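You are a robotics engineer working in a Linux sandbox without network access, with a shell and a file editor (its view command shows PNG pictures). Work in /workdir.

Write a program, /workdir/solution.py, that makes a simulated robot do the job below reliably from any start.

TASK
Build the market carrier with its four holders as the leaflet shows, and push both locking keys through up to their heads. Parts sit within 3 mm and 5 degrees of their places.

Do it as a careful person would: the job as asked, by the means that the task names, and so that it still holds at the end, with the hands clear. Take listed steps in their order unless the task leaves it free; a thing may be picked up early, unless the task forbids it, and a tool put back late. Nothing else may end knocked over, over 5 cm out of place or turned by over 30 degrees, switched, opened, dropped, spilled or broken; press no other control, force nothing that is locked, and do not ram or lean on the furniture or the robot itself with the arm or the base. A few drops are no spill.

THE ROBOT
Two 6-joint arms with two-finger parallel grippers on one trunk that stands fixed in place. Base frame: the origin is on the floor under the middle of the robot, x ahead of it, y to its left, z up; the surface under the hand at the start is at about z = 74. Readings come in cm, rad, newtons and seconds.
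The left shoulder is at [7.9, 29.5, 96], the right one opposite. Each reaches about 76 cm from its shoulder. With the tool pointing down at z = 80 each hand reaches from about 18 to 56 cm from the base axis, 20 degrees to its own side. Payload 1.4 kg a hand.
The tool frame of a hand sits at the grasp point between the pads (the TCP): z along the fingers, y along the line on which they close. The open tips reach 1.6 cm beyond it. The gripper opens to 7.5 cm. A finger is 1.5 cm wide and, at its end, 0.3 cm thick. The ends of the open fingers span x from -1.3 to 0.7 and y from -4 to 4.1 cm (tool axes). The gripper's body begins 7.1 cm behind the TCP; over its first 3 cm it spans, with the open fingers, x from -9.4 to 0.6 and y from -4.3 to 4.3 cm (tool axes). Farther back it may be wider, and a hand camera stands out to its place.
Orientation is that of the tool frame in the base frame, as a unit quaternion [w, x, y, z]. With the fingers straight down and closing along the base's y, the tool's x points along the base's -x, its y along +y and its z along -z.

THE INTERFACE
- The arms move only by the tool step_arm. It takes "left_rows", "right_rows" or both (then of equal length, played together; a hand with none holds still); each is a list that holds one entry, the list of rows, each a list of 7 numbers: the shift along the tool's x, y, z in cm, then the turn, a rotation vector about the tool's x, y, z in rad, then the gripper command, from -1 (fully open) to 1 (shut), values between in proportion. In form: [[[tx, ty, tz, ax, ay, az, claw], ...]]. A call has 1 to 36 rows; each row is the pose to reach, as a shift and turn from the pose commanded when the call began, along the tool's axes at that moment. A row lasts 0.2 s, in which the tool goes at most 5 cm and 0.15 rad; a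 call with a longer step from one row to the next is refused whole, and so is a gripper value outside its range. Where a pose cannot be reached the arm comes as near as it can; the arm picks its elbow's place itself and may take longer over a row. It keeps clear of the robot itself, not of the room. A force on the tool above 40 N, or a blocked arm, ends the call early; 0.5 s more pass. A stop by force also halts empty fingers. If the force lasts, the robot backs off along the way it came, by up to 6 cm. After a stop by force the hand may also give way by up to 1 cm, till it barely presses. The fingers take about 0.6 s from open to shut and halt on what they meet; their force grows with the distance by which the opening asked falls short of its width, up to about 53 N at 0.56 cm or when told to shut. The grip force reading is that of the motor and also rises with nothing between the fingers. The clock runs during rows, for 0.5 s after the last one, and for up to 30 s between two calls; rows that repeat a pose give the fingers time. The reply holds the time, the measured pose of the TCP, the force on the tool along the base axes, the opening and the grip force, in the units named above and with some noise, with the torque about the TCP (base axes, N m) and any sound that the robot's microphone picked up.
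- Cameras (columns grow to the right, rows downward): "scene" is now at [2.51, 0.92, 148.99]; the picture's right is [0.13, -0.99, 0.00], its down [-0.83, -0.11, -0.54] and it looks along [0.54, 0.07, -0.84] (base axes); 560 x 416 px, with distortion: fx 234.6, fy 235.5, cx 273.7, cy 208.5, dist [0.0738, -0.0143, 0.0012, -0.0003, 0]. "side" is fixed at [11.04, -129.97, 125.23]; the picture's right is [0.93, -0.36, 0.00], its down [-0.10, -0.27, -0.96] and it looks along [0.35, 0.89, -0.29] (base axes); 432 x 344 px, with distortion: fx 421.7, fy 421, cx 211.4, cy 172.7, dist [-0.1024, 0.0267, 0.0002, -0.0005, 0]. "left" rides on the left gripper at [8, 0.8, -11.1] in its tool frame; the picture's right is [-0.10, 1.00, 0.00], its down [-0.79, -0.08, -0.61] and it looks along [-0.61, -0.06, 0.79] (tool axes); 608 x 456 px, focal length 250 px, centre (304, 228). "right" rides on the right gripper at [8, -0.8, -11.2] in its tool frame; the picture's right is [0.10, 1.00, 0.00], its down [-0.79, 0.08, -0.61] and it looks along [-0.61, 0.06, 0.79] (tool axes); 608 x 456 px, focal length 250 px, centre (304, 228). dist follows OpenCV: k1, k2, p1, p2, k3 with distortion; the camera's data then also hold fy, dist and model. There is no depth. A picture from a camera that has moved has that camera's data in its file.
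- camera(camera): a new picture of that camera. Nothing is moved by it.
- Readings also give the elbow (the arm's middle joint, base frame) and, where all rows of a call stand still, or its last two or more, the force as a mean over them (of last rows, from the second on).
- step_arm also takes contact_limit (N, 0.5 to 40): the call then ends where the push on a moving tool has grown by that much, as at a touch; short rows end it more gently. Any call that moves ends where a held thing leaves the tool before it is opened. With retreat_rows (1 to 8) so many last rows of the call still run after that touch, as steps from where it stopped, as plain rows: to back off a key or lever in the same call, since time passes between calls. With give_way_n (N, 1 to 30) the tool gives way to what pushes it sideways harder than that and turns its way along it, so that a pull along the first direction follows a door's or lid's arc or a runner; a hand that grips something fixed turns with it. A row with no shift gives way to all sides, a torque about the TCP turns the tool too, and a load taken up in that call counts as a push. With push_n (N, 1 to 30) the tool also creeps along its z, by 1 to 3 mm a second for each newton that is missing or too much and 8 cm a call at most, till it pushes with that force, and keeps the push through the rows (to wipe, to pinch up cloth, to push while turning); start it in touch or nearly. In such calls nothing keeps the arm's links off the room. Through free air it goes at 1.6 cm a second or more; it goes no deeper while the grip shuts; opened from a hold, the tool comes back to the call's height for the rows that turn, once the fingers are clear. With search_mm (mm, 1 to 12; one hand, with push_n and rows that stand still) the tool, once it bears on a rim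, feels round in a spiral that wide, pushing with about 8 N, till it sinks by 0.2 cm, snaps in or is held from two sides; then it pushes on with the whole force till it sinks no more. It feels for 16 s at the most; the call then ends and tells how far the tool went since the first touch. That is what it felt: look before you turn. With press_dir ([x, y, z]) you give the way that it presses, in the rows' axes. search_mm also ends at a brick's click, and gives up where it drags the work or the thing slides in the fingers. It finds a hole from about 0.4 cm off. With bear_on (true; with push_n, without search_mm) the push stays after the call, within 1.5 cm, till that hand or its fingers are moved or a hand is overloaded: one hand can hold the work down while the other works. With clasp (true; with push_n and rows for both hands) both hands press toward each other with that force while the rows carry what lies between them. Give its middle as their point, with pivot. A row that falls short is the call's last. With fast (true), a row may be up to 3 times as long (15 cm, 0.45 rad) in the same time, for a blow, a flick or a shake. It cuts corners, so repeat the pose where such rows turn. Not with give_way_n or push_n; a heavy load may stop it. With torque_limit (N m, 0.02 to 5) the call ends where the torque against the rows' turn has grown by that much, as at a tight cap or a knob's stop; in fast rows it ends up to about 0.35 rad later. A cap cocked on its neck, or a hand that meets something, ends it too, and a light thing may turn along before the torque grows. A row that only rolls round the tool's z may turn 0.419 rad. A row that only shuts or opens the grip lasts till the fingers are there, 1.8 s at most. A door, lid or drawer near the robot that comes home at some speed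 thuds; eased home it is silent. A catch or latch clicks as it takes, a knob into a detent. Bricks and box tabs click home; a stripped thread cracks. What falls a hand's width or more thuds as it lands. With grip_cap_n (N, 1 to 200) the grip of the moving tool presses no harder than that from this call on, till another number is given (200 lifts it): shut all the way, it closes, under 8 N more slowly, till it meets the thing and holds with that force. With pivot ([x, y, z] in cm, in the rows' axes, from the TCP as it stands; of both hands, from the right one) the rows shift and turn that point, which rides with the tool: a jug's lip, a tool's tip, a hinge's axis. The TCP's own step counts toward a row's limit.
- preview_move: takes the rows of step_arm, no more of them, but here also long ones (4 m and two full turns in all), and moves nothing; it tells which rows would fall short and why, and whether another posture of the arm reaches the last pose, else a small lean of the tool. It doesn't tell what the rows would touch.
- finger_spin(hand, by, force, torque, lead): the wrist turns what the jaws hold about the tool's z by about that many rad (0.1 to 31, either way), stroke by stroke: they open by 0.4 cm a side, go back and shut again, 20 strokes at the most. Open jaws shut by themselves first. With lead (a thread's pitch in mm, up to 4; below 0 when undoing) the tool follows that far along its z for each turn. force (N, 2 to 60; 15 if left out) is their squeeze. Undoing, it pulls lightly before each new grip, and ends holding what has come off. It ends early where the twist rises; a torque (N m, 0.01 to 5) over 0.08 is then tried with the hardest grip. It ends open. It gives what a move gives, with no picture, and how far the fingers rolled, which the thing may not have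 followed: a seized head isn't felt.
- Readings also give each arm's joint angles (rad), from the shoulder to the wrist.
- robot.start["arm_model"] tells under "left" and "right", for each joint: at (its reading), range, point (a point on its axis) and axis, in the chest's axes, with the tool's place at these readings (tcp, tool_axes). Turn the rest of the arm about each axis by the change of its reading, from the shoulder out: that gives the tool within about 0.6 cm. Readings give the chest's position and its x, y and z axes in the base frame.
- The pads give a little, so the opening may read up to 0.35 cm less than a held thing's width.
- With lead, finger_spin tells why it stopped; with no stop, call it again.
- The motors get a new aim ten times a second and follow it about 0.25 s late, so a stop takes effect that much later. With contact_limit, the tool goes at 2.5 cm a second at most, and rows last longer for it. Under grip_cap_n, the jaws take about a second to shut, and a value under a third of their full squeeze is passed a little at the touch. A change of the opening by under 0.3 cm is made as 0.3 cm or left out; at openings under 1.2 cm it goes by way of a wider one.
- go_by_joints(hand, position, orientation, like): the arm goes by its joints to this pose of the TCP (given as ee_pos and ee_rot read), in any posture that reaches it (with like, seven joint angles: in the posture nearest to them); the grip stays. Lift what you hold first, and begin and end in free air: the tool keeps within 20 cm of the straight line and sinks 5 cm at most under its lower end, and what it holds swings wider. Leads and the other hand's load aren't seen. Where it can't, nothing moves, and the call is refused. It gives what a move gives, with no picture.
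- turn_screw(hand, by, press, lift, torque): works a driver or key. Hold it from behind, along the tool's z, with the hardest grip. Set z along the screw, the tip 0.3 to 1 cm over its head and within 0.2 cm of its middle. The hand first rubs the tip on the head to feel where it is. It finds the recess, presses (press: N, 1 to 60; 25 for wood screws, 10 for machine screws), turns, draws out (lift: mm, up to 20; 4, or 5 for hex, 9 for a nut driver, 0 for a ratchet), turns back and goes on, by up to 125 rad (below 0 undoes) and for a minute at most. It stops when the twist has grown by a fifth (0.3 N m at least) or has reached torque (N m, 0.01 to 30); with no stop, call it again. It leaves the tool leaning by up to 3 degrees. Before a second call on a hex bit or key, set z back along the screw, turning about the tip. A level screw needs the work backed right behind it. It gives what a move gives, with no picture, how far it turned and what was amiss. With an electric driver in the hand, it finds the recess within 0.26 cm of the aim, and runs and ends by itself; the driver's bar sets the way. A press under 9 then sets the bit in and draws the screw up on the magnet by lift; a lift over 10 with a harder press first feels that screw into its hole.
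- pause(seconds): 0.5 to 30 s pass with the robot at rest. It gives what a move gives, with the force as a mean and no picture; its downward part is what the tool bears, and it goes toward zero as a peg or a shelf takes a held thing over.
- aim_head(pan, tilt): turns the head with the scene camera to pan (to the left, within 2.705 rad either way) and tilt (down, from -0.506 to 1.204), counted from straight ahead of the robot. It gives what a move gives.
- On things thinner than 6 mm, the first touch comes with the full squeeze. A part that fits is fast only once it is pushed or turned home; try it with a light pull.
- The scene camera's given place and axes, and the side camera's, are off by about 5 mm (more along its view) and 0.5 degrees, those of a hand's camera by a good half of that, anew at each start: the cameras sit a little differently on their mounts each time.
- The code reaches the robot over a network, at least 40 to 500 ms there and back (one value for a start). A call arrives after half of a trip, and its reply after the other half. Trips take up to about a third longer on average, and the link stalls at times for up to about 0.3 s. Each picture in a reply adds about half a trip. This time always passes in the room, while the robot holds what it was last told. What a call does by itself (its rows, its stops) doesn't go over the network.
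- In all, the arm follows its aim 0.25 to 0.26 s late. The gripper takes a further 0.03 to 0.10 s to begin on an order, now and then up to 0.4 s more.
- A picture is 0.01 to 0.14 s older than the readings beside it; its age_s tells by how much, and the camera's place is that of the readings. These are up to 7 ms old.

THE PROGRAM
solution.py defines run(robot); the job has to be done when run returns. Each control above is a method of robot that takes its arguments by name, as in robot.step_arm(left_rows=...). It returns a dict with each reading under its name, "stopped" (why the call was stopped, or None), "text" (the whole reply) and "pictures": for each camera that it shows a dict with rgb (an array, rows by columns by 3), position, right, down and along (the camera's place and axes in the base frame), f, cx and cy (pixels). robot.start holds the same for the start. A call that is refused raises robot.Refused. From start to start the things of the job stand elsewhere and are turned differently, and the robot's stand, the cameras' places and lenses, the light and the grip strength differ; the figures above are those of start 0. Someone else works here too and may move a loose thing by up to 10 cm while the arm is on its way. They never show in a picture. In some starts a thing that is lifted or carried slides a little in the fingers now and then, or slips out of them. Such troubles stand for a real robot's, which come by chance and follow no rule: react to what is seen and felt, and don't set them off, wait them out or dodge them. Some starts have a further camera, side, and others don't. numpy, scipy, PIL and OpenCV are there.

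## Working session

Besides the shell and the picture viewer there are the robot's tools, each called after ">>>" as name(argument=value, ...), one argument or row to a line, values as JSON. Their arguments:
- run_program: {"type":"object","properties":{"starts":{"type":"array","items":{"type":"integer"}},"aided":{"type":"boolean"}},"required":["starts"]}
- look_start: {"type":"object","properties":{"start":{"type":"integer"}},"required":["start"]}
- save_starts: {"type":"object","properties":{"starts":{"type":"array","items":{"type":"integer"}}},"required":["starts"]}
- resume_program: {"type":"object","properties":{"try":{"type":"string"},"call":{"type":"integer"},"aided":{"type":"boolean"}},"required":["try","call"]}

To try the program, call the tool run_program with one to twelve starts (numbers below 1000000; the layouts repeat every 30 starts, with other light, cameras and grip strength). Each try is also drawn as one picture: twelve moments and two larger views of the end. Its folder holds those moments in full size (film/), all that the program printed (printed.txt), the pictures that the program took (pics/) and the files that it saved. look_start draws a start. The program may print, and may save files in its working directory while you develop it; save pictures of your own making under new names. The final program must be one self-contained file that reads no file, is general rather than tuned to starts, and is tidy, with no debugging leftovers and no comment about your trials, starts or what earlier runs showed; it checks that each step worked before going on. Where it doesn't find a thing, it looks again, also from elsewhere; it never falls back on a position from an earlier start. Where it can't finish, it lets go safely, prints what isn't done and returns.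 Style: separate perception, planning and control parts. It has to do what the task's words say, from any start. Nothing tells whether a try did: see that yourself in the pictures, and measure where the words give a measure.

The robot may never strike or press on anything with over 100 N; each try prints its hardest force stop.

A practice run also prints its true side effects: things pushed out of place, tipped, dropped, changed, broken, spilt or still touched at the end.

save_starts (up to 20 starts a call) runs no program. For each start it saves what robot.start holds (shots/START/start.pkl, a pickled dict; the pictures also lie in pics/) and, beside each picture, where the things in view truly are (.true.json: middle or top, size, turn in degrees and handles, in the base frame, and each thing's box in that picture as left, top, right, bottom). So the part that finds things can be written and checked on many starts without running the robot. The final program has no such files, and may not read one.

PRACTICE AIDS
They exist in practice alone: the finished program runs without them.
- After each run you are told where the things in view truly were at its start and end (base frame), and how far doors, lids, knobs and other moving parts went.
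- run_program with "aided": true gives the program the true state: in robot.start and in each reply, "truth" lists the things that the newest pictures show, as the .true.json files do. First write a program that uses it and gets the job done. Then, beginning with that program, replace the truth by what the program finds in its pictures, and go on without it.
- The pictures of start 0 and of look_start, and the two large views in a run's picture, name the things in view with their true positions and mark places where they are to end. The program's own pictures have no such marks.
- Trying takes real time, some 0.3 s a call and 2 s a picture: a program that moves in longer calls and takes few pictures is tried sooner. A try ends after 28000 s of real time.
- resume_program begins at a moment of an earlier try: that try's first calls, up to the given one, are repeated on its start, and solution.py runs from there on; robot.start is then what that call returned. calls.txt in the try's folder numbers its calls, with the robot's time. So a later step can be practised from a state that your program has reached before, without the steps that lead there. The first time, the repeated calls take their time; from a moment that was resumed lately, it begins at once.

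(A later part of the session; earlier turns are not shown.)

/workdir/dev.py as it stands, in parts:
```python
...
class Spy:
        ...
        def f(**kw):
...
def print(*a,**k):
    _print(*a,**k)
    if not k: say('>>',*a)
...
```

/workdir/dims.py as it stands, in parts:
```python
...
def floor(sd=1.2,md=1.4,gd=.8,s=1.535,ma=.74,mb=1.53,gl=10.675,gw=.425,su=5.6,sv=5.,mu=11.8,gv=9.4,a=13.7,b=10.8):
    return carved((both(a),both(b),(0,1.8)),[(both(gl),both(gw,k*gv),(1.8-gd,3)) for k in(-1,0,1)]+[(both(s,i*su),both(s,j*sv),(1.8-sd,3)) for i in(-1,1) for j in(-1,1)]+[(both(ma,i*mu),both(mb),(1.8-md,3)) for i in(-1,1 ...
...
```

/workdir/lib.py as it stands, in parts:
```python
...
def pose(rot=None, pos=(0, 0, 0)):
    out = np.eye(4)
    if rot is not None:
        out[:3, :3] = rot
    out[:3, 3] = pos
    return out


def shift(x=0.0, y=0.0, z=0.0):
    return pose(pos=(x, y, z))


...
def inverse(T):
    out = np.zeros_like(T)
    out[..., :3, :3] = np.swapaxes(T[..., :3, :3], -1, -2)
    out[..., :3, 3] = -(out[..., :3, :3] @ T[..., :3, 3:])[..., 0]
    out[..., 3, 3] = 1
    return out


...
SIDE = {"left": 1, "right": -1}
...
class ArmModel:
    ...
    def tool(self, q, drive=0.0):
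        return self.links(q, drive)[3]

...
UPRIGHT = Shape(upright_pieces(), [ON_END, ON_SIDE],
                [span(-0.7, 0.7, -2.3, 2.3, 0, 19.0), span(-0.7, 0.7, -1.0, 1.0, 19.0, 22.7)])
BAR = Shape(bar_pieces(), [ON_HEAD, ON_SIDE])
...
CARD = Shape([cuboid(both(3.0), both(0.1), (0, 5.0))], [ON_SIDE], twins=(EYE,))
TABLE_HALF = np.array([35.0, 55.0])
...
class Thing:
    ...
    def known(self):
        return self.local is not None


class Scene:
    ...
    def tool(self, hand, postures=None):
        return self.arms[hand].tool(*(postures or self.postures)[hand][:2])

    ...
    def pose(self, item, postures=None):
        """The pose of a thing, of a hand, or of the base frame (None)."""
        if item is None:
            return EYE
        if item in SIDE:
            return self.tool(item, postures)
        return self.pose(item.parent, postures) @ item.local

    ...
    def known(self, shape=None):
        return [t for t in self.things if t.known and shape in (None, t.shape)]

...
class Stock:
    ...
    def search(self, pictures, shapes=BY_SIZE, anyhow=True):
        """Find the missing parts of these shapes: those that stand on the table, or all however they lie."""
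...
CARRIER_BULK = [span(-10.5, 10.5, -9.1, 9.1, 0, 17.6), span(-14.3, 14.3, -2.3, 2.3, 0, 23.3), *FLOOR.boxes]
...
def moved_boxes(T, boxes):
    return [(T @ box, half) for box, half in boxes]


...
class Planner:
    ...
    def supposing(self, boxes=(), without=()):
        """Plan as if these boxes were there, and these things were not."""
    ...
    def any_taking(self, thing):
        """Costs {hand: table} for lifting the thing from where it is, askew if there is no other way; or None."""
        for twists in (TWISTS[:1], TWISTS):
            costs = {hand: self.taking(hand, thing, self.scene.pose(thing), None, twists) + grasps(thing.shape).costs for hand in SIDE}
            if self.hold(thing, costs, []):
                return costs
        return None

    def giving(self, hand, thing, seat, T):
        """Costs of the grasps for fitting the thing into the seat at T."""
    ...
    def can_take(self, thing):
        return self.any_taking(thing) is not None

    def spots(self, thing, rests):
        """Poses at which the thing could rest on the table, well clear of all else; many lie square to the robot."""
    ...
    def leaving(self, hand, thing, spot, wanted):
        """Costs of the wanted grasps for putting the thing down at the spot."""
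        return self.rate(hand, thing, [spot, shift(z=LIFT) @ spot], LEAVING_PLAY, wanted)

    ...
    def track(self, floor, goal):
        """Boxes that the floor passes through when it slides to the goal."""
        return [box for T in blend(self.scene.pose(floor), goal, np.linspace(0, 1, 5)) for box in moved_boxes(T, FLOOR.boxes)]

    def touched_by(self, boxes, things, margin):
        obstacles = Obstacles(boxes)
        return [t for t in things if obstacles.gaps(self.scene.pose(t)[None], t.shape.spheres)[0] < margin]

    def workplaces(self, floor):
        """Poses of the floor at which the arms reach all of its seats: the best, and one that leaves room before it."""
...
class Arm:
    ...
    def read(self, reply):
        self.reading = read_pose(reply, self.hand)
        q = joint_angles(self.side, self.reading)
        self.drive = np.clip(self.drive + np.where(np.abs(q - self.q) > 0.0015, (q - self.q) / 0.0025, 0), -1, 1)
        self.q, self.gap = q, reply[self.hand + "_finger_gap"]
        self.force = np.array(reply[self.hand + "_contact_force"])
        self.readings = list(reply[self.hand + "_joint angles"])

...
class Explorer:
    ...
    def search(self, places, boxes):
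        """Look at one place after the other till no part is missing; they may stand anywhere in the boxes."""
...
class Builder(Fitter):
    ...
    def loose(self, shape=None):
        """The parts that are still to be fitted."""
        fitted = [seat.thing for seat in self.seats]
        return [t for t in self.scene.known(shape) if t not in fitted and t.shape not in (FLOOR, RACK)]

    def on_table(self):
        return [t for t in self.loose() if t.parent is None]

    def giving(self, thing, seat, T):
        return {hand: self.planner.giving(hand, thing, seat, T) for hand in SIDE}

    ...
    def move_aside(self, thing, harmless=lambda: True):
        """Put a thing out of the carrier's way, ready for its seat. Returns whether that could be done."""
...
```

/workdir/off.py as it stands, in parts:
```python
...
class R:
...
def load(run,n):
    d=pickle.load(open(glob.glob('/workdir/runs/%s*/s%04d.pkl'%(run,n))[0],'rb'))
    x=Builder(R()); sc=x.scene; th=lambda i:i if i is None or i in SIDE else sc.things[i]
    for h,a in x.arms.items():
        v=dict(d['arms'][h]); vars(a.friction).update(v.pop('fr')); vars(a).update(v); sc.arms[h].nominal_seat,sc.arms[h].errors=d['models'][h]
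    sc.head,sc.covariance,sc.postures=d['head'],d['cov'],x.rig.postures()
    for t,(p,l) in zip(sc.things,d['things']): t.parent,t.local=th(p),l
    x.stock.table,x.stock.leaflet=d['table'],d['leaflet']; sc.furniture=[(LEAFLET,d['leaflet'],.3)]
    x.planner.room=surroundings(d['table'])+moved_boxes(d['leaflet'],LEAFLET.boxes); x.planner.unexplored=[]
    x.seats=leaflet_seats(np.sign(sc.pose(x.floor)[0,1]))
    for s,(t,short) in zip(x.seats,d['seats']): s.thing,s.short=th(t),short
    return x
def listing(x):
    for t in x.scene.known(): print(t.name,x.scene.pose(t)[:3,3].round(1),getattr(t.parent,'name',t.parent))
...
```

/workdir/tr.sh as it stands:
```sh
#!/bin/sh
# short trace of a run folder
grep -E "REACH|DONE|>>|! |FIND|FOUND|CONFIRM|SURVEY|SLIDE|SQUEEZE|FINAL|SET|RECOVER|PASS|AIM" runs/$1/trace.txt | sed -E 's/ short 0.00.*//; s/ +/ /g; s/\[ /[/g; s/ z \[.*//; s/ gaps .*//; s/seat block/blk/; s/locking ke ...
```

```bash
cd /workdir && cat > t.py <<'E'
from off import *
import re
for d in sorted(glob.glob('runs/02[5-9]*')):
    m=re.search(r'REACH #(\d+) t\d+ stall card.*',open(d+'/trace.txt').read())
    if not m: continue
    n=int(m.group(1)); ss=[int(f[-8:-4]) for f in glob.glob(d+'/s*.pkl')]; k=max(s for s in ss if s<=n)
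    x=load(d[5:]+'/../'+d[5:],k) if 0 else None
    import off
    g=glob.glob; off.glob.glob=lambda p,d=d,k=k:[d+'/s%04d.pkl'%k]; x=load('',k); off.glob.glob=g
    card=x.scene.known(CARD)[0]; R=x.scene.pose(x.stock.rack)
    L=pickle.load(open(d+'/log.pkl','rb'))
    for h in SIDE:
        M=[l for l in L if l[1]==h]
        for a,b in zip(M,M[1:]):
            if a[7] is None and b[7]=='stall card':
                T0,T1=[inverse(R)@x.scene.arms[h].tool(l[3]) for l in (a,b)]
                print(d[5:],'card up',card.local[:3,2],'tool y',T0[:3,1],T1[:3,1],'move',(T1-T0)[:3,3],'rack up',R[:3,2],m.group(0)[-45:])
E
python3 t.py
```

```text
025_start0 card up [-0.07  0.    1.  ] tool y [-1.    0.01 -0.06] [-1.    0.   -0.06] move [0.17 0.02 3.55] rack up [0. 0. 1.] t c1.36 w0.2 [0.  0.  2.8] z [ 0.1  0.7 -0.7]
025_start13 card up [-0.06 -0.    1.  ] tool y [-1.    0.   -0.06] [-1.    0.   -0.06] move [-0.06  0.03  3.61] rack up [0. 0. 1.] t c1.10 w0.2 [0.  0.  3.9] z [ 0.1  0.7 -0.7]
025_start15 card up [-0.07 -0.01  1.  ] tool y [1.   0.01 0.06] [1.   0.01 0.07] move [0.27 0.07 3.84] rack up [0. 0. 1.] 1.34 w0.2 [-1.8  0.   3.9] z [ 0.1 -0.9 -0.5]
025_start20 card up [-0.07 -0.    1.  ] tool y [-1.   -0.01 -0.06] [-1.   -0.01 -0.08] move [1.04 0.05 4.03] rack up [0. 0. 1.] t c1.14 w0.2 [0.  0.  2.8] z [ 0.   0.7 -0.7]
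025_start5 card up [-0.06 -0.    1.  ] tool y [1.   0.   0.07] [1.   0.   0.06] move [ 0.21 -0.02  3.76] rack up [0. 0. 1.] t c0.94 w0.2 [0.  0.  2.8] z [-0.  -0.7 -0.7]
025_start6 card up [ 0.03 -0.02  1.  ] tool y [ 1.   -0.03  0.05] [ 1.   -0.02  0.04] move [0.18 0.21 3.25] rack up [0. 0. 1.] t c1.05 w0.2 [0.  0.  2.8] z [-0.  -0.7 -0.7]
026_start4 card up [-0.09 -0.    1.  ] tool y [ 1.   -0.    0.09] [ 1.   -0.    0.09] move [ 0.04 -0.02  3.66] rack up [0. 0. 1.] t c2.20 w0.2 [0.  0.  2.8] z [ 0.1  0.5 -0.9]
027_start16 card up [0.   0.02 1.  ] tool y [ 1.   -0.02  0.06] [ 1.   -0.02  0.06] move [0.21 0.16 3.56] rack up [0. 0. 1.] t c1.47 w0.2 [0.  0.  2.8] z [ 0.1 -0.7 -0.7]
027_start20 card up [-0.17  0.01  0.98] tool y [-0.99 -0.01 -0.17] [-0.99 -0.01 -0.15] move [-0.53 -0.55  2.07] rack up [0. 0. 1.] t c1.62 w0.2 [1.8 0.  3.9] z [ 0.2  0.8 -0.5]
027_start25 card up [-0.06 -0.01  1.  ] tool y [-1.    0.01 -0.06] [-1.    0.01 -0.06] move [ 0.12 -0.2   3.51] rack up [0. 0. 1.] t c1.77 w0.2 [0.  0.  2.8] z [ 0.2  0.7 -0.7]
027_start7 card up [-0.08  0.    1.  ] tool y [-1.   -0.03 -0.06] [-1.   -0.03 -0.05] move [-0.12 -0.13  3.27] rack up [0. 0. 1.] t c1.43 w0.2 [0.  0.  2.8] z [ 0.1  0.7 -0.7]
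027_start8 card up [-0.08 -0.    1.  ] tool y [-1.   -0.01 -0.07] [-1.   -0.   -0.07] move [-0.03 -0.    3.62] rack up [0. 0. 1.] t c1.39 w0.2 [0.  0.  2.8] z [ 0.1  0.7 -0.7]
```

```bash
cd /workdir && cat src/g0_survey.py src/d3_stock.py
```

```text
# ======================================================================================
# The job: moving about and getting to know the table
# ======================================================================================

class Explorer:
    """Moves the arms through free air and looks at things."""

    def __init__(self, robot):
        self.rig = Rig(robot)
        self.scene, self.arms = self.rig.scene, self.rig.arms
        self.planner = Planner(self.scene, self.rig.lenses)
        self.stock = Stock(self.scene)
        self.floor = self.stock.floor
        self.excused = []

    def go(self, hand, q, short=0.0):
        """Take the arm on a clear path to these motor angles, or till so short of them."""
        arm = self.arms[hand]
        space = self.planner.space(hand, max(arm.gap, arm.opening))
        for margin in (2.2, 1.2, 0.6) if space.gaps(q, with_load=False)[0] > -0.5 else ():
            path = find_path(space, arm.q, q, self.planner.rng, margin)
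            if path is not None:
                arm.follow(timed(space, path, short))
                return arm.keep_aim()
        self.planner.shunned[hand].append(arm.model.tool(q))
        raise Trouble(f"no clear path for the {hand} arm")

    def park(self, hand):
        if travel(self.arms[hand].q, PARKED) > 5:
            self.go(hand, PARKED)

    def park_both(self):
        """Either arm may stand in the other's way."""
        with contextlib.suppress(Trouble):
            self.park("left")
        self.park("right")
        self.park("left")

    def look(self, camera):
        picture = self.rig.photo(camera)
        self.scene.observe(picture)
        return picture

    def look_from(self, hand, target, side, distance, around=10.0):
        """A picture of the target from about that side, or None where the camera can't get there."""
        for scatter in (0.15, 0.4):
            for q in self.planner.viewpoints(hand, np.asarray(target, float), side, distance, scatter, around=around)[:2]:
                with contextlib.suppress(Trouble):
                    self.go(hand, q)
                    return self.look(hand)
        return None

    def find_floor(self):
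        for hand, arm in self.arms.items():
            arm.follow(np.linspace(arm.q, arm.q - (0, 0.4, 0, 0, 0, 0), 9)[1:])
            arm.opening = 0
        self.park_both()
        for pan, tilt in ((0, 0.95), (0.15, 0.85), (-0.15, 1.05)):
            self.rig.note(self.rig.robot.aim_head(pan=pan, tilt=tilt))
            picture = self.rig.photo("scene")
            if self.stock.find_floor(picture):
                return picture
        raise Trouble("the carrier floor is nowhere to be seen")

    def tour(self):
        """Pictures from high above: of the floor from several sides, then of the table's ends."""
        middle, pictures = self.scene.pose(self.floor)[:3, 3], []
        for hand, side in SIDE.items():
            for offset, way, distance in [((0, 0), (-0.2, 0.3), 42), ((-5, 0), (-0.7, 0), 42), ((-10, 8), (0.2, 0.3), 40),
                                          ((-12, 32), (0.3, -0.3), 42), ((2, 36), (-0.6, -0.4), 44),
                                          ((12, 38), (-0.3, -0.1), 40), ((-4, 42), (-0.1, -0.4), 42), ((-16, 38), (0, 0), 40)]:
                target = middle + (offset[0], side * offset[1], 0)
                pictures.append(self.look_from(hand, target, (way[0], side * way[1], 1), distance, 14))
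            self.park(hand)
        return [picture for picture in pictures if picture is not None]

    def survey(self):
        pictures = [self.find_floor(), *self.tour()]
        self.scene.review(pictures)
        self.stock.find_furniture(pictures)
        self.stock.take(pictures)
        self.planner.room = surroundings(self.stock.table) + [(self.stock.leaflet @ T, half) for T, half in LEAFLET.boxes]
        self.planner.unexplored = []
        for thing in self.scene.known():
            if thing.parent is None and thing.local[2, 2] < 0.99:
                self.confirm(thing)

    def views(self, target, distance):
        """Pictures of a place from several sides, by a free hand if one is near enough."""
        hand = "left" if target[1] > 0 else "right"
        if self.scene.held(hand) is not None and abs(target[1]) < 22:
            hand = OTHER[hand]
        self.park(OTHER[hand])
        pictures = [self.look_from(hand, target, side, distance)
                    for side in ((-0.1, 0, 1), (0.15, 0.45, 1), (-0.55, 0, 1), (0.15, -0.45, 1))]
        return [picture for picture in pictures if picture is not None]

    def confirm(self, thing):
        """Whether new pictures bear out where a thing seems to have been found; if not, it is missing again."""
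        pictures = self.views(apply(self.scene.pose(thing), thing.shape.middle), 30)
        shares = [p.fits[thing].share if thing in p.fits else 0.3 for p in pictures if thing in (*p.fits, *p.misses)]
        if sum(shares) <= 0.6 * len(shares):
            self.stock.reject(thing)
        return thing.known

    def search(self, places, boxes):
        """Look at one place after the other till no part is missing; they may stand anywhere in the boxes."""
        overview, self.stock.rejected = self.look("scene"), []
        with self.planner.supposing(boxes):
            for place in places:
                missing = self.stock.missing()
                pictures = [overview, *self.views(place, 34)] if missing else []
                for _ in range(3 if missing else 0):
                    self.stock.search(pictures)
                    missing = [t for t in missing if t.known and t.parent is None and not self.confirm(t)]
                    if not missing:
                        break

    def search_table(self, near=None):
        """Search all of the table for what is missing, first near this place or near things of its kind."""
        missing = self.stock.missing()
        if missing:
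            if near is None:
                near = np.mean([self.scene.pose(t)[:3, 3] for t in self.scene.known(missing[0].shape) or [self.floor]], 0)
            places = [np.r_[self.stock.table + (x, y), TABLE_TOP] for y in (42, 21, 0, -21, -42) for x in (-24, -6, 12)]
            self.search(sorted(places, key=lambda place: np.linalg.norm(place - near)),
                        [span(14, 110, -70, 70, 60, TABLE_TOP + max(t.shape.high[2] for t in missing))])
        if self.stock.missing():
            raise Trouble(f"a {self.stock.missing()[0].name} can't be found")

    def find_base(self, base):
        """Look for the floor or the rack, which take along what is on them. Returns a picture of it."""
        hand = next(hand for hand in SIDE if self.scene.held(hand) is None)
        for camera in ("scene", *SIDE):
            self.scene.loosen(base, lying(4.0, 0.2))
            if base in self.look(camera).fits:
                break
        self.park_both()
        self.scene.loosen(base, lying(0.5, 0.03))
        picture = self.look_from(hand, self.scene.pose(base)[:3, 3], (-0.4, 0, 1), 38) or self.look("scene")
        if base not in picture.fits:
            base.missed = 1
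            raise Trouble(f"the {base.name} can't be found")
        return picture

    def find_again(self, *things):
        """Look for things that are not where they were."""
        lost = []
        for thing in things:
            thing.missed = 0
            if thing.shape in (FLOOR, RACK):
                self.find_base(thing)
            elif thing.parent is not self.stock.rack or thing in self.find_base(thing.parent).misses:
                lost.append(thing)
        places = [apply(self.scene.pose(thing), thing.shape.middle) for thing in lost]
        boxes = [span(x - 15, x + 15, y - 15, y + 15, 60, z + thing.shape.middle[2]) for thing, (x, y, z) in zip(lost, places)]
        for thing in lost:
            thing.local = None
        if lost:
            self.search(places, boxes)
            self.search_table(places[0])

    def heed(self, *pictures):
        """Find the things on the table that these pictures miss. Returns whether the arms had to look for any."""
        lost = {t: self.scene.pose(t) for t in self.scene.known() if t.parent is None and t not in self.excused
                and any(t in p.misses for p in pictures) and not any(t in p.fits for p in pictures)}
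        self.find_again(*lost)
        self.excused += [t for t, T in lost.items() if mismatch(t.shape, self.scene.pose(t), T) < 0.7]
        return bool(lost)
# ======================================================================================
# Perception: taking stock of the kit
# ======================================================================================

LOOSE_KIT = [("holder", HOLDER, 4), ("upright", UPRIGHT, 2), ("handle bar", BAR, 1),
             ("seat block", BLOCK, 4), ("locking key", KEY, 2)]
NAMES = {LONG: "long divider", CROSS: "cross divider", CARD: "stall card", RACK: "rack", FLOOR: "carrier floor",
         **{shape: name for name, shape, _ in LOOSE_KIT}}
BY_SIZE = RACK, HOLDER, UPRIGHT, BAR, LONG, CROSS, BLOCK, CARD, KEY


class Stock:
    """The kit's parts in the scene, and the table and the leaflet as far as they are known."""

    def __init__(self, scene):
        self.scene = scene
        self.floor, self.rack = (scene.add(NAMES[shape], shape) for shape in (FLOOR, RACK))
        self.racked = [scene.add(NAMES[shape], shape) for shape, _ in RACK_LOAD]
        for name, shape, count in LOOSE_KIT:
            for _ in range(count):
                scene.add(name, shape)
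        self.table = self.leaflet = None
        self.rejected = []

    def missing(self, shape=None):
        return [t for t in self.scene.things if not t.known and shape in (None, t.shape)]

    def reject(self, thing):
        """The thing is not where it seemed to be found."""
        self.rejected.append((thing.shape, self.scene.pose(thing)))
        thing.local = None

    def finder(self, pictures):
        middle = self.table if self.table is not None else self.scene.pose(self.floor)[:2, 3] + (8, -1)
        return Finder(self.scene, pictures, np.c_[middle - TABLE_HALF, middle + TABLE_HALF], self.rejected)

    def find_floor(self, picture):
        for T in Finder(self.scene, [picture], ((15, 90), (-45, 45))).find(FLOOR):
            self.scene.put(self.floor, None, FLOOR.at_rest(T), lying(1.0, 0.03))
            self.scene.observe(picture)
            break
        return self.floor.known

    def find_furniture(self, pictures):
        """The table lies about the floor, and the leaflet stands behind it."""
        finder, (x, y) = self.finder(pictures), self.scene.pose(self.floor)[:2, 3]
        self.table = finder.fit(TABLE, shift(x + 8, y - 1, TABLE_TOP), np.array([2, 2, 0.1, 0.002, 0.002, 0.005]))[0][:2, 3]
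        self.leaflet = finder.fit(LEAFLET, shift(x + 16.5, y, TABLE_TOP), np.array([2, 5, 0.3, 0.005, 0.02, 0.12]))[0]
        self.scene.furniture = [(LEAFLET, self.leaflet, 0.3)]

    def find_rack(self, finder):
        for T in finder.find(FULL_RACK):
            T = RACK.at_rest(T)
            self.scene.put(self.rack, None, T, lying(0.3, 0.02))
            for thing, (_, place) in zip(self.racked, RACK_LOAD):
                self.scene.put(thing, self.rack, T @ place, IN_RACK, T @ place)
            for thing in (self.rack, *self.racked):
                finder.admit(thing)
            break

    def find_loose(self, finder, shape, anyhow):
        wanted = self.missing(shape)
        for thing, T in zip(wanted, finder.find(shape, anyhow) if wanted else ()):
            if anyhow and not shape.is_resting(T):
                self.scene.put(thing, None, T, 0.2 * shape.wobble, T @ shift(*shape.middle))
            else:
                self.scene.put(thing, None, shape.at_rest(T), lying(0.3, 0.3 / shape.radius))
            finder.admit(thing)

    def search(self, pictures, shapes=BY_SIZE, anyhow=True):
        """Find the missing parts of these shapes: those that stand on the table, or all however they lie."""
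        shapes = [shape for shape in shapes if self.missing(shape)]
        finder = self.finder(pictures) if shapes else None
        for shape in shapes:
            if shape is RACK:
                self.find_rack(finder)
            elif self.rack.known or shape not in dict(RACK_LOAD):
                self.find_loose(finder, shape, anyhow)

    def take(self, pictures):
        """Find all parts, the large ones first: they bring the pictures into line for the small ones."""
        self.search(pictures, BY_SIZE[:4], anyhow=False)
        self.scene.review(pictures)
        for shapes, anyhow in itertools.product((BY_SIZE[:4], BY_SIZE[4:]), (False, True)):
            self.search(pictures, shapes, anyhow)
        self.scene.review(pictures)
```

```bash
cd /workdir && cat > t.py <<'E'
from off import *
import time
x=load('027_start1/../027_start1',41); P=x.planner; listing(x); print(x.stock.table-TABLE_HALF,x.stock.table+TABLE_HALF)
for goal in P.workplaces(x.floor):
    x.destination=goal
    w=P.touched_by(P.track(x.floor,goal),x.on_table(),1.5); print(goal[:3,3],[t.name for t in w])
    for t in w:
        print(t.name,P.can_take(t), {h:c.min() for h,c in (P.any_taking(t) or {}).items()})
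        x.pick=lambda h:print('pick',h.hand,h.cost); x.set_down=lambda h,s:print('set',s[:3,3])
        t0=time.time(); print(x.move_aside(t),time.time()-t0)
        with P.supposing(P.track(x.floor, goal) + moved_boxes(goal, CARRIER_BULK)): s=P.spots(t,t.shape.stable); print(len(s), s[:10,:2,3], s[:10,:2,0])
E
sed -i "s#glob.glob('/workdir/runs/%s\*/s%04d.pkl'%(run,n))\[0\]#(glob.glob('/workdir/runs/%s/s%04d.pkl'%(run,n))+glob.glob('/workdir/runs/%s*/s%04d.pkl'%(run,n)))[0]#" off.py; python3 t.py; cat plot.py | head -30
```

```text
carrier floor [51.1  5.  74. ] None
rack [ 42.5 -27.9  74. ] None
cross divider [ 42.5 -28.   75. ] rack
long divider [ 42.6 -23.8  75. ] rack
long divider [ 42.6 -19.5  75. ] rack
long divider [ 42.6 -15.3  75. ] rack
stall card [ 27.8 -21.6  75.4] rack
holder [56.9 27.9 74. ] None
holder [43.8 26.7 74. ] None
holder [47.2 41.6 74. ] None
holder [75.  40.9 74. ] None
upright [ 53.4 -41.2  74. ] None
upright [ 60.9 -38.5  74. ] None
handle bar [34.4  7.2 74. ] None
seat block [35.6 53.2 74. ] None
seat block [37.6 44.5 74. ] None
seat block [30.3 32.1 74. ] None
seat block [58.7 44.3 74. ] None
locking key [27.6 -1.5 74. ] None
locking key [27.3 15.  74. ] None
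[ 24.18 -48.19] [94.18 61.81]
[45.    3.16 74.02] ['handle bar']
handle bar True {'left': np.float64(0.6646824803666794), 'right': np.float64(0.8173615553960446)}
False 0.7564282417297363
28 [[ 39.5  -45.44]
 [ 39.48 -45.57]
 [ 39.52 -45.12]
 [ 39.45 -46.31]
 [ 39.48 -45.57]
 [ 39.49 -45.49]
 [ 39.51 -45.29]
 [ 47.58 -47.18]
 [ 39.47 -46.69]
 [ 39.55 -44.8 ]] [[ 1.   -0.01]
 [ 1.    0.  ]
 [ 1.   -0.03]
 [-1.    0.06]
 [-1.    0.  ]
 [-1.    0.01]
 [-1.    0.02]
 [-1.   -0.  ]
 [ 1.   -0.04]
 [-1.    0.06]]
[45.    3.16 74.02] ['handle bar']
handle bar True {'left': np.float64(0.6646824803666794), 'right': np.float64(0.8173615553960446)}
False 0.7588615417480469
29 [[ 39.48 -47.12]
 [ 39.48 -46.99]
 [ 39.48 -46.94]
 [ 39.53 -45.08]
 [ 39.44 -46.08]
 [ 39.51 -45.28]
 [ 39.17 -44.21]
 [ 39.54 -44.9 ]
 [ 46.71 -47.14]
 [ 39.55 -43.24]] [[-1.    0.  ]
 [-1.    0.01]
 [-1.    0.02]
 [ 1.   -0.04]
 [-1.    0.08]
 [-1.    0.02]
 [-0.98  0.21]
 [-1.    0.05]
 [-1.    0.  ]
 [ 0.99 -0.17]]
import cv2,numpy as np
def plot(series,w=480,h=300,title=''):
    im=np.full((h,w,3),255,np.uint8); X=np.concatenate([s[0] for s in series]); Y=np.concatenate([s[1] for s in series])
    x0,x1,y0,y1=X.min(),X.max()+1e-9,Y.min(),Y.max()+1e-9
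    cols=[(200,0,0),(0,0,220),(0,150,0),(150,0,150),(0,140,200),(0,0,0)]
    f=lambda x,y:(int(45+(x-x0)/(x1-x0)*(w-55)),int(h-20-(y-y0)/(y1-y0)*(h-35)))
    for t in np.linspace(0,1,5):
        y=y0+t*(y1-y0); cv2.line(im,f(x0,y),f(x1,y),(220,220,220)); cv2.putText(im,'%.3g'%y,(0,f(x0,y)[1]),0,.35,(0,0,0))
        x=x0+t*(x1-x0); cv2.line(im,f(x,y0),f(x,y1),(220,220,220)); cv2.putText(im,'%.3g'%x,(f(x,y0)[0]-15,h-5),0,.35,(0,0,0))
    for k,(xs,ys) in enumerate(series):
        P=[f(a,b) for a,b in zip(xs,ys)]
        cv2.polylines(im,[np.int32(P)],False,cols[k%6],1)
        for p in P: cv2.circle(im,p,2,cols[k%6],-1)
    cv2.putText(im,title,(60,12),0,.45,(0,0,0)); return im
```

```bash
cd /workdir && cat src/g2_fitting.py src/e1b_seats.py; grep "REACH #273" -A45 runs/027_start25/trace.txt | cut -c1-130
```

```text
# ======================================================================================
# The job: fitting a part into its seat
# ======================================================================================

SEATED = np.array([0.04, 0.04, 0.03, 0.008, 0.008, 0.008])


class Fitter(Handler):
    seats = ()

    def planned_pose(self, seat):
        return self.scene.pose(self.floor) @ seat.place

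    def seat_pose(self, seat):
        """The seat as it has swayed with its bearers."""
        T, sways = self.planned_pose(seat), []
        for bearer in seat.bearers:
            planned = self.planned_pose(bearer)
            point = np.clip(apply(inverse(planned), T[:3, 3]), bearer.shape.low, bearer.shape.high)
            sways.append(apply(self.scene.pose(bearer.thing), point) - apply(planned, point))
        return shift(*np.mean(sways, 0)) @ T if sways else T

    def expect_sway(self):
        """The handle yields to the lightest touch, and stands up again by itself."""
        for seat in self.seats:
            if seat.thing and seat.shape in SWAY:
                T = self.planned_pose(seat) @ shift(*-seat.inward * seat.short)
                self.scene.put(seat.thing, self.floor, T, SWAY[seat.shape], T)

    def offset(self, thing, seat):
        return inverse(self.seat_pose(seat)) @ self.scene.pose(thing)

    def short_of(self, thing, seat, goal=EYE):
        """How far the thing's outermost corner is short of a pose in its seat; infinite where it is beside that."""
        offset, corners = self.offset(thing, seat), cuboid(*np.c_[thing.shape.low, thing.shape.high][:2], [0])
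        if np.linalg.norm(np.cross(offset[:3, 3] - goal[:3, 3], seat.inward)) > 0.5:
            return np.inf
        return ((apply(goal, corners) - apply(offset, corners)) @ seat.inward).max()

    def astray(self, seat):
        """Whether the seat's part is shifted or turned by more than its play there allows."""
        offset = inverse(self.planned_pose(seat)) @ self.scene.pose(seat.thing)
        off = np.linalg.norm(apply(offset, seat.shape.middle) - seat.shape.middle)
        return off > (0.27 if seat.shape in SWAY else 0.36) or separation(EYE, offset)[1] > 0.075

    def post_lookout(self, hold, T, others):
        """Bring the free hand's camera to where it sees the held thing at T. Returns the camera that now does."""
        hand = OTHER[hold.hand]
        self.arms[hand].opening = 0
        for q in self.planner.lookouts(hold, T, others)[:3]:
            with contextlib.suppress(Trouble):
                self.go(hand, q)
                return hand
        return "scene"

    def line_up(self, hold, seat, stop, lookout):
        """Bring the held thing to the start of its way in, by sight."""
        thing, arm = hold.thing, self.arms[hold.hand]
        arm.glide(self.tool_for(thing, self.seat_pose(seat) @ stop.pose))
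        arm.keep_aim()
        for _ in range(3):
            self.watch(hold, lookout)
            goal, before = self.seat_pose(seat) @ stop.pose, arm.q
            arm.settle(self.tool_for(thing, goal), apply(goal, stop.point), lever=seat.lever)
            if travel(before, arm.q) < 1.0:
                break

    def work_in(self, hold, seat, stops, lookout):
        """Take the held thing along the stops. Returns whether it got to the last."""
        poses, forces, points = sampled(stops)
        T = self.seat_pose(seat)
        self.arms[hold.hand].bear(self.tool_for(hold.thing, T @ poses), [apply(T @ P, p) for P, p in zip(poses, points)],
                                  forces @ T[:3, :3].T)
        self.scene.loosen(self.floor, lying(0.05, 0.004))
        self.scene.loosen(hold.thing, SLIP, self.scene.pads(hold.hand))
        self.expect_sway()
        self.watch(hold, lookout)
        return self.short_of(hold.thing, seat, stops[-1].pose) < stops[-1].slack

    def wiggle(self, hold, seat, lookout):
        """Press the thing in while a sideways push goes round and round, ever stronger."""
        here = self.offset(hold.thing, seat)
        stops = [Stop(here)]
        for angle in np.arange(16) * np.pi / 3:
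            aside = np.array([np.cos(angle), np.sin(angle), 0]) * min(1.0, 0.4 + angle / 12)
            stops.append(Stop(shift(*0.25 * aside - 0.1 * UP) @ blend(here, shift(z=here[2, 3]), 0.7), 2.5 * aside - 3 * UP))
        return self.work_in(hold, seat, stops + [Stop(EYE, -5 * UP, slack=HOME_SLACK)], lookout)

    def go_in(self, hold, seat, way, lookout):
        self.line_up(hold, seat, way[0], lookout)
        checks = [0] + [i for i, stop in enumerate(way) if stop.slack]
        if all(self.work_in(hold, seat, way[first:last + 1], lookout) for first, last in zip(checks, checks[1:])):
            return True
        return not seat.bearers and any(self.wiggle(hold, seat, lookout) for _ in range(2))

    def draw_out(self, hold, seat):
        """Take the held thing straight back till it is clear of the seat, however that has swayed."""
        thing, arm, T = hold.thing, self.arms[hold.hand], self.planned_pose(seat)
        arm.relax()
        inward, here = T[:3, :3] @ seat.inward, self.scene.pose(thing)
        way = (here[:3, 3] - T[:3, 3]) @ inward + seat.depth + (1.7 if seat.shape is KEY else 1.2)
        arm.glide(self.tool_for(thing, shift(*-inward * way) @ here), step=0.3)
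        self.expect_sway()

    def leave_in(self, hold, seat, lookout):
        """Set the handle upright if it has swayed, let go, and see that the thing has stayed."""
        thing, arm = hold.thing, self.arms[hold.hand]
        short = max(self.short_of(thing, seat), 0) if seat.shape is KEY else 0.0
        T = self.planned_pose(seat) @ shift(*-seat.inward * short)
        if seat.bearers:
            arm.relax()
            arm.glide(shift(*(T - self.scene.pose(thing))[:2, 3]) @ arm.tool(), step=0.2)
        self.let_go(hold, self.floor, T, SEATED)
        seat.thing, seat.short = thing, short
        self.expect_sway()
        self.check(seat, [self.look(camera) for camera in (hold.hand, lookout)])

    def check(self, seat, pictures):
        """Empty the seat again unless the pictures show its part in it."""
        thing = seat.thing
        seen = any(thing in p.fits for p in pictures)
        short = self.short_of(thing, seat) if seen or not any(thing in p.misses for p in pictures) else np.inf
        if short > (seat.depth - 0.13 if seat.shape is KEY else 0.3):
            seat.thing, seat.short = None, 0.0
            if not seen:
                self.find_again(thing)
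            raise Trouble(f"the {thing.name} has not stayed in its seat")
        if seat.shape is KEY:
            seat.short = max(short, 0)

    def insert(self, hold, seat):
        thing, arm = hold.thing, self.arms[hold.hand]
        if not any(self.carry(hold, lambda: self.seat_pose(seat) @ seat.approach) for _ in range(4)):
            raise Trouble("things keep going astray")
        T = self.seat_pose(seat)
        ways = self.planner.ranked_ways(hold, seat, T)
        lookout = self.post_lookout(hold, T @ seat.mouth, [T @ way[0].pose for way in ways])
        self.watch(hold, lookout)
        for way in itertools.islice(itertools.cycle(ways), 12 if seat.bearers else 6):
            try:
                done = self.go_in(hold, seat, way, lookout)
            except Trouble:
                self.draw_out(hold, seat)
                raise
            if done:
                return self.leave_in(hold, seat, lookout)
            self.draw_out(hold, seat)
        arm.glide(self.tool_for(thing, self.seat_pose(seat) @ seat.approach))
        raise Trouble(f"the {thing.name} won't go into its seat")

    def squeeze_home(self, seat):
        """Press a started key home between two fingers, one on its head and one behind the tenon."""
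        gap, T = opening(SQUEEZE_WIDTH + seat.short, TAKING_PLAY), self.seat_pose(seat)
        hold = self.planner.squeeze(seat.thing, T @ shift(-seat.short / 2), gap)
        self.reach(hold)
        arm = self.arms[hold.hand]
        start = arm.tool()
        try:
            for share in (0.4, 0.7, 1.0):
                arm.opening = gap + share * (SQUEEZE_WIDTH - 0.5 - gap)
                arm.glide(shift(*T[:3, 0] * share * seat.short / 2) @ start, step=0.15)
            arm.set_opening(0)
            seat.short = np.clip(arm.gap + 0.15 - SQUEEZE_WIDTH, 0, seat.short)
        finally:
            self.draw_off(hold, opening(max(arm.gap, SQUEEZE_WIDTH), TAKING_PLAY))
            self.expect_sway()
        self.check(seat, [self.look(hold.hand)])
# ======================================================================================
# Planning: the leaflet's steps, and each part's way into its seat
# ======================================================================================

HOME_SLACK = 0.22
SQUEEZE_WIDTH = 3.35


@dataclasses.dataclass
class Stop:
    """A pose on a part's way into its seat, the force with which it bears there, and its point that does.

    Where a slack is given, the part is looked at and may be no farther short of the pose than that.
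    """

    pose: np.ndarray
    force: tuple = (0, 0, 0)
    point: tuple = (0, 0, 0)
    slack: float = 0.0


def sampled(stops, step=0.2):
    """Poses, forces and points a row apart along the stops."""
    poses, forces, points = [], [], []
    for a, b in zip(stops, stops[1:]):
        distance, angle = separation(a.pose, b.pose)
        count = int(max(distance / step, 15 * angle / step, np.linalg.norm(np.subtract(b.force, a.force)) / 1.2)) + 1
        poses += list(blend(a.pose, b.pose, np.arange(1, count + 1) / count))
        forces += list(np.linspace(a.force, b.force, count + 1)[1:])
        points += list(np.linspace(a.point, b.point, count + 1)[1:])
    return np.array(poses), np.array(forces), np.array(points)


class Seat:
    """A part's place in the floor's frame. Its ways in are given in the frame of that place.

    The part engages over the depth. From the approach it goes to the first stop of a way, where it is
    lined up by sight, and then along the way to its last pose. A turn counts there like a shift at the lever's end.
    A seat on other parts, its bearers, sways with them. Thing is the part in it, and short how far from home.
    """

    HOVER, inward, last = 0.4, -UP, EYE

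    def __init__(self, shape, place, depth, approach, lever=3.0, bearers=()):
        self.shape, self.place, self.depth, self.lever, self.bearers = shape, place, depth, lever, bearers
        self.approach = shift(*approach)
        self.mouth = shift(*-self.inward * (depth + self.HOVER))
        self.thing, self.short = None, 0.0

    def ways(self):
        return [[Stop(self.mouth), Stop(EYE), Stop(EYE, 4 * self.inward, slack=HOME_SLACK)]]


class Tenons(Seat):
    """The bar's seat. It goes down only once both tenons have entered."""

    def ways(self):
        return [[Stop(self.mouth), Stop(shift(z=self.depth - 1.1), self.inward, slack=0.6), Stop(EYE),
                 Stop(EYE, 4 * self.inward, slack=0.45)]]


class Keyhole(Seat):
    """A key's seat. The uprights yield to a push, so this way only starts the key in its hole."""

    inward, last = X_AXIS, shift(-1.2, 0, 0.03)

    def ways(self):
        tip = (self.depth, 0, 0.4)
        return [[Stop(shift(z=0.12) @ self.mouth, point=tip), Stop(shift(-2.3, 0, 0.08), point=tip),
                 Stop(self.last, (2, 0, -0.5), tip, slack=1.48)]]


class Socket(Seat):
    """A close fit with sharp edges, for a peg of these half sizes.

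    The peg dips one corner into the hole, slides till that corner meets the walls, and is set upright.
    Where the walls yield, it slides on by their give.
    """

    def __init__(self, shape, place, depth, approach, half, tilts, insets, pushes, corners=CORNERS, give=(0.1, 0.1), **others):
        super().__init__(shape, place, depth, approach, **others)
        self.half, self.tilts, self.insets = np.array(half), np.radians(tilts), np.array(insets)
        self.pushes, self.corners, self.give = np.array(pushes), np.array(corners), np.array(give)

    def way(self, signs):
        corner = np.r_[self.half * signs, 0]
        low = self.depth - ((2 * self.half - self.insets) * np.sin(self.tilts)).min() - 0.15

        def stop(share, aside, height, push, down, slack=0.0):
            about_y, about_x = share * self.tilts * signs
            lean = shift(*corner + (*aside * signs, height)) @ turn(1, about_y) @ turn(0, -about_x) @ shift(*-corner)
            return Stop(lean, (*push * self.pushes * signs, -down), share * corner, slack)

        return [stop(1, -self.insets, self.depth + self.HOVER, 0, 0), stop(1, -self.insets, low, 0, 0),
                stop(1, -self.insets, low, 0, 2), stop(1, self.give, low - 0.1, 1, 2),
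                stop(0.5, self.give, low / 2 - 0.1, 1, 2), stop(0, self.give, 0, 0.7, 3), stop(0, 0, 0, 0, 5, HOME_SLACK)]

    def ways(self):
        return [self.way(signs) for signs in self.corners]


BAR_LEVEL = 19.58
BAR_TOP = BAR_LEVEL + 1.6
CARRIER_BULK = [span(-10.5, 10.5, -9.1, 9.1, 0, 17.6), span(-14.3, 14.3, -2.3, 2.3, 0, 23.3), *FLOOR.boxes]

# Spreads by which the parts of the handle may have swayed after a touch.
SWAY = {UPRIGHT: np.array([0.01, 0.01, 0.01, 0.006, 0.027, 0.004]), BAR: np.array([0.55, 0.12, 0.03, 0.006, 0.003, 0.006]),
        KEY: np.array([0.55, 0.12, 0.03, 0.006, 0.006, 0.01]), CARD: np.array([0.55, 0.12, 0.03, 0.01, 0.003, 0.006])}


def leaflet_seats(far):
    """The seats in the leaflet's order; far is the side of the floor's y that lies away from the robot."""
    quarters = [(i, j * far) for j in (1, -1) for i in (-1, 1)]
    ends = [EYE, HALF_TURN]
    blocks = [Socket(BLOCK, shift(i * SEAT_U, j * SEAT_V, 0.8), 1.0, (0, 0, 3), (1.5, 1.5), (6, 6), (0.4, 0.4), (2, 2))
              for i, j in quarters]
    dividers = [Socket(LONG, shift(0, k * far * GROOVE_V, 1.0), 0.8, (0, 0, 4.5), (10.6, 0.375), (3.5, 12), (0.4, 0.33),
                       (3, 1.5), lever=8) for k in (1, 0, -1)]
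    cross = Seat(CROSS, turn(2, np.pi / 2, (0, 0, FLOOR_TOP)), 4.0, (0, 0, 6), lever=8)
    holders = [Seat(HOLDER, shift(i * SEAT_U, j * SEAT_V, FLOOR_TOP), 2.2, (i * 0.7, j * 0.7, 6)) for i, j in quarters]
    uprights = [Socket(UPRIGHT, end @ shift(MORTISE_U, 0, 0.58), 1.22, (1.8, 0, 3), (0.7, 1.5), (8, 5), (0.4, 0.4), (2, 2),
                       [(1, -1), (1, 1)]) for end in ends]
    bar = Tenons(BAR, shift(z=BAR_LEVEL), 3.7, (0, 0, 6), lever=10, bearers=uprights)
    keys = [Keyhole(KEY, end @ shift(MORTISE_U - 0.7, 0, BAR_TOP + 0.03), 2.85, (-4.5, 0, 2), bearers=[upright])
            for end, upright in zip(ends, uprights)]
    card = Socket(CARD, ends[int(far < 0)] @ shift(z=BAR_TOP - 1), 1.0, (0, 0, 3), (3.0, 0.1), (10, 20),
                  (0.35, 0.17), (1.2, 1.2), give=(1.0, 0.8), bearers=[bar])
    return [*blocks, *dividers, cross, *holders, *uprights, bar, *keys, card]
REACH #273 t610 seat block [48.9 51.4 76.9] left c2.11 w4.4 [0.  0.  2.1] z [ 0.  0. -1.]
    o99s 15/19 fl 137/163 #275
    o100l 81/89 fl 68/85 #277
    o101s 14/19 fl 136/163 #278
    o102l 83/90 fl 34/45 #280
    o103s 14/18 fl 137/163 #281
    at [1.0 -0.5 3.0|0.7 -0.1 0.1]
    o104l 104/111 fl 22/35 #288
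    held [-0.3 -0.0 -3.8|-0.0 0.3 -0.2] gap 4.31
  INSERT [-5.6  5.   0.8] z [-0. -0. -1.]
    o105l 104/111 fl 395/424 #290 [55.4 -78.0 73.8|-3.9 5.5 10.7]  
    o106s 12/14 fl 108/137 #291 [55.4 -78.0 73.9|-4.0 5.5 10.7]  
    o107l 104/111 fl 303/328 #293 [0.3 1.4 31.5|0.1 -0.0 0.2]  
    o108s - fl 37/44 #294 [0.3 1.4 31.5|0.1 -0.0 0.2]  
    o109l 104/111 fl 315/341 #296 [0.4 1.3 31.6|0.0 -0.1 0.2]  
    o110r 41/58 fl 128/160 #297 [0.5 1.3 31.8|-0.0 -0.1 0.2]  
   try 1
    o111l 103/110 fl 309/329 #299 [3.5 -5.5 17.4|-6.2 -5.7 -0.2]  
    o112r 40/59 fl 116/145 #300 [3.6 -5.6 17.5|-6.2 -5.8 -0.2]  
    start #302 [4.5 -3.5 16.8|-5.6 -6.1 -0.3]  
    o113l 103/110 fl 246/257 #304 [-0.3 0.3 2.3|-0.2 0.2 -0.0]  
    o114r 37/50 fl 115/145 #305 [-0.2 0.3 2.3|-0.2 0.2 -0.1]  
    worked False #305 [-0.2 0.3 2.3|-0.2 0.2 -0.1]  F[ 2. -3.  3.]
    start #305 [-0.2 0.3 2.3|-0.2 0.2 -0.1]  
    o115l 104/110 fl 251/264 #308 [-0.3 0.4 2.3|-0.1 -0.0 -0.1]  
    o116r 39/50 fl 118/144 #309 [-0.2 0.4 2.3|-0.0 -0.1 -0.1]  
    worked False #309 [-0.2 0.4 2.3|-0.0 -0.1 -0.1]  F[ 4. -6.  2.]
    start #309 [-0.2 0.4 2.3|-0.0 -0.1 -0.1]  
    o117l 103/110 fl 246/259 #312 [-0.2 0.4 2.3|0.2 0.1 -0.1]  
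    o118r 39/48 fl 116/144 #313 [-0.1 0.3 2.4|0.2 0.1 -0.1]  
    worked False #313 [-0.1 0.3 2.4|0.2 0.1 -0.1]  F[ 0. -2.  3.]
   try 2
    o119l 99/110 fl 250/279 #317 [-5.6 3.5 19.0|5.8 6.4 -0.6]  
    o120r 36/47 fl 124/152 #318 [-5.6 3.5 18.9|5.8 6.4 -0.6]  
    start #323 [-3.1 3.4 14.1|6.2 5.9 -0.4]  
    o121l 103/110 fl 248/261 #325 [0.2 -0.2 2.1|-0.2 -0.3 0.0]  
    o122r 35/49 fl 114/143 #326 [0.4 -0.2 2.2|-0.2 -0.4 -0.0]  
    worked False #326 [0.4 -0.2 2.2|-0.2 -0.4 -0.0]  F[-1.  2.  7.]
    start #326 [0.4 -0.2 2.2|-0.2 -0.4 -0.0]  
    o123l 104/111 fl 247/261 #329 [-0.1 0.3 2.3|-0.1 -0.1 -0.0]  
    o124r 38/49 fl 117/146 #330 [-0.0 0.3 2.3|-0.1 -0.2 -0.1]  
    worked False #330 [-0.0 0.3 2.3|-0.1 -0.2 -0.1]  F[ 4. -7.  3.]
    start #330 [-0.0 0.3 2.3|-0.1 -0.2 -0.1]  
    o125l 103/110 fl 244/259 #333 [-0.1 0.3 2.2|-0.1 0.3 -0.2]  
    o126r 40/51 fl 119/146 #334 [-0.0 0.3 2.3|-0.1 0.2 -0.2]  
    worked False #334 [-0.0 0.3 2.3|-0.1 0.2 -0.2]  F[ 0. -1.  2.]
```

```bash
cd /workdir && ./tr.sh 026_start1 150 | head -8; cat > t.py <<'E'
from off import *
import time
x=load('027_start1',41); P=self=x.planner
goal=next(P.workplaces(x.floor)); thing=x.scene.known(BAR)[0]
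reserved=P.track(x.floor, goal) + moved_boxes(goal, CARRIER_BULK)
take=P.any_taking(thing)
with P.supposing(reserved): spots=P.spots(thing,thing.shape.stable)
for spot in spots[:8]:
    print(spot[:3,3],spot[:2,0],spot[2,2],[(t+self.leaving(h,thing,spot,t.min(0)<np.inf)).min().round(1) for h,t in take.items()],[self.leaving(h,thing,spot,None).min().round(1) for h in take])
with P.supposing(without=x.loose(UPRIGHT)):
  for spot in spots[:4]:
    print(spot[:3,3],spot[:2,0],spot[2,2],[(t+self.leaving(h,thing,spot,t.min(0)<np.inf)).min().round(1) for h,t in take.items()],[self.leaving(h,thing,spot,None).min().round(1) for h in take])
here=x.scene.pose(x.floor)
with P.supposing(without=x.loose()):
  for X in (45,47,48,49,50,51):
    x.floor.local=shift(X-here[0,3])@here
    print(X,[min(c.min() for c in x.giving(x.loose(s.shape)[0],s,x.floor.local@s.place).values()).round(1) for s in x.seats])
E
python3 t.py | sed 's/np.float64//g'
```

```text
SURVEY #41 missing [] off ['carrier floor 0.8', 'key 0.9', 'locking key 0.8', 'market holder 0.9', 'blk 0.9', 'market holder 0.9', 'seat block 1.0', '
#41 blk [34.9 52.7 76.8] left c3.44 w4.4 [0. 0. 2.4]
 AIM #61 left [57. -0. 81.] ok1
#81 blk [30.3 32.1 76.9] left c3.06 w4.4 [0. 0. 2.1]
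 ! 96 stopped in row 7 (left hand): the held thing left the tool; the commanded pose is now the measured one {'stopped in row 7 (left hand)': 'the hel
>> Mishap: the left arm was stopped
RECOVER #96
[ 39.48 -47.19  75.7 ] [-1. -0.] 6.123233995736766e-17 [(inf), (inf)] [(inf), (0.3)]
[ 39.5  -45.43  75.7 ] [ 1.   -0.01] 6.123233995736766e-17 [(inf), (inf)] [(inf), (0.3)]
[ 39.48 -46.87  75.7 ] [-1.    0.02] 6.123233995736766e-17 [(inf), (inf)] [(inf), (0.3)]
[ 39.48 -45.58  75.7 ] [-1.  0.] 6.123233995736766e-17 [(inf), (inf)] [(inf), (0.3)]
[ 39.52 -45.2   75.7 ] [-1.    0.03] 6.123233995736766e-17 [(inf), (inf)] [(inf), (0.3)]
[ 39.47 -46.73  75.7 ] [ 1.   -0.03] 6.123233995736766e-17 [(inf), (inf)] [(inf), (0.3)]
[ 39.54 -44.93  75.7 ] [-1.    0.05] 6.123233995736766e-17 [(inf), (inf)] [(inf), (0.3)]
[ 39.53 -42.95  75.7 ] [ 0.98 -0.19] 6.123233995736766e-17 [(inf), (inf)] [(inf), (0.3)]
[ 39.48 -47.19  75.7 ] [-1. -0.] 6.123233995736766e-17 [(inf), (inf)] [(inf), (0.3)]
[ 39.5  -45.43  75.7 ] [ 1.   -0.01] 6.123233995736766e-17 [(inf), (inf)] [(inf), (0.3)]
[ 39.48 -46.87  75.7 ] [-1.    0.02] 6.123233995736766e-17 [(inf), (inf)] [(inf), (0.3)]
[ 39.48 -45.58  75.7 ] [-1.  0.] 6.123233995736766e-17 [(inf), (inf)] [(inf), (0.3)]
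45 [(1.4), (1.3), (0.8), (0.7), (0.8), (0.4), (0.4), (0.5), (0.2), (0.3), (0.2), (0.2), (0.3), (0.3), (0.6), (0.3), (0.3), (0.3)]
47 [(1.4), (1.3), (0.9), (0.7), (1.4), (0.4), (0.4), (0.5), (0.2), (0.3), (0.2), (0.2), (0.3), (0.3), (0.6), (0.4), (0.4), (0.4)]
48 [(1.4), (1.4), (1.2), (0.8), (1.6), (0.5), (0.4), (0.5), (0.3), (0.3), (0.2), (0.2), (0.3), (0.3), (0.6), (0.4), (0.4), (0.4)]
49 [(1.4), (1.4), (1.3), (0.8), (2.0), (0.5), (0.4), (0.5), (0.3), (0.3), (0.2), (0.2), (0.3), (0.3), (0.6), (0.4), (0.4), (0.4)]
50 [(1.4), (1.4), (1.3), (0.8), (2.7), (0.5), (0.4), (0.5), (0.3), (0.3), (0.2), (0.2), (0.3), (0.3), (0.7), (0.4), (0.4), (0.4)]
51 [(1.4), (1.4), (1.3), (0.8), (5.7), (0.5), (0.4), (0.5), (0.3), (0.3), (0.2), (0.2), (0.3), (0.3), (0.8), (0.4), (0.4), (0.4)]
```

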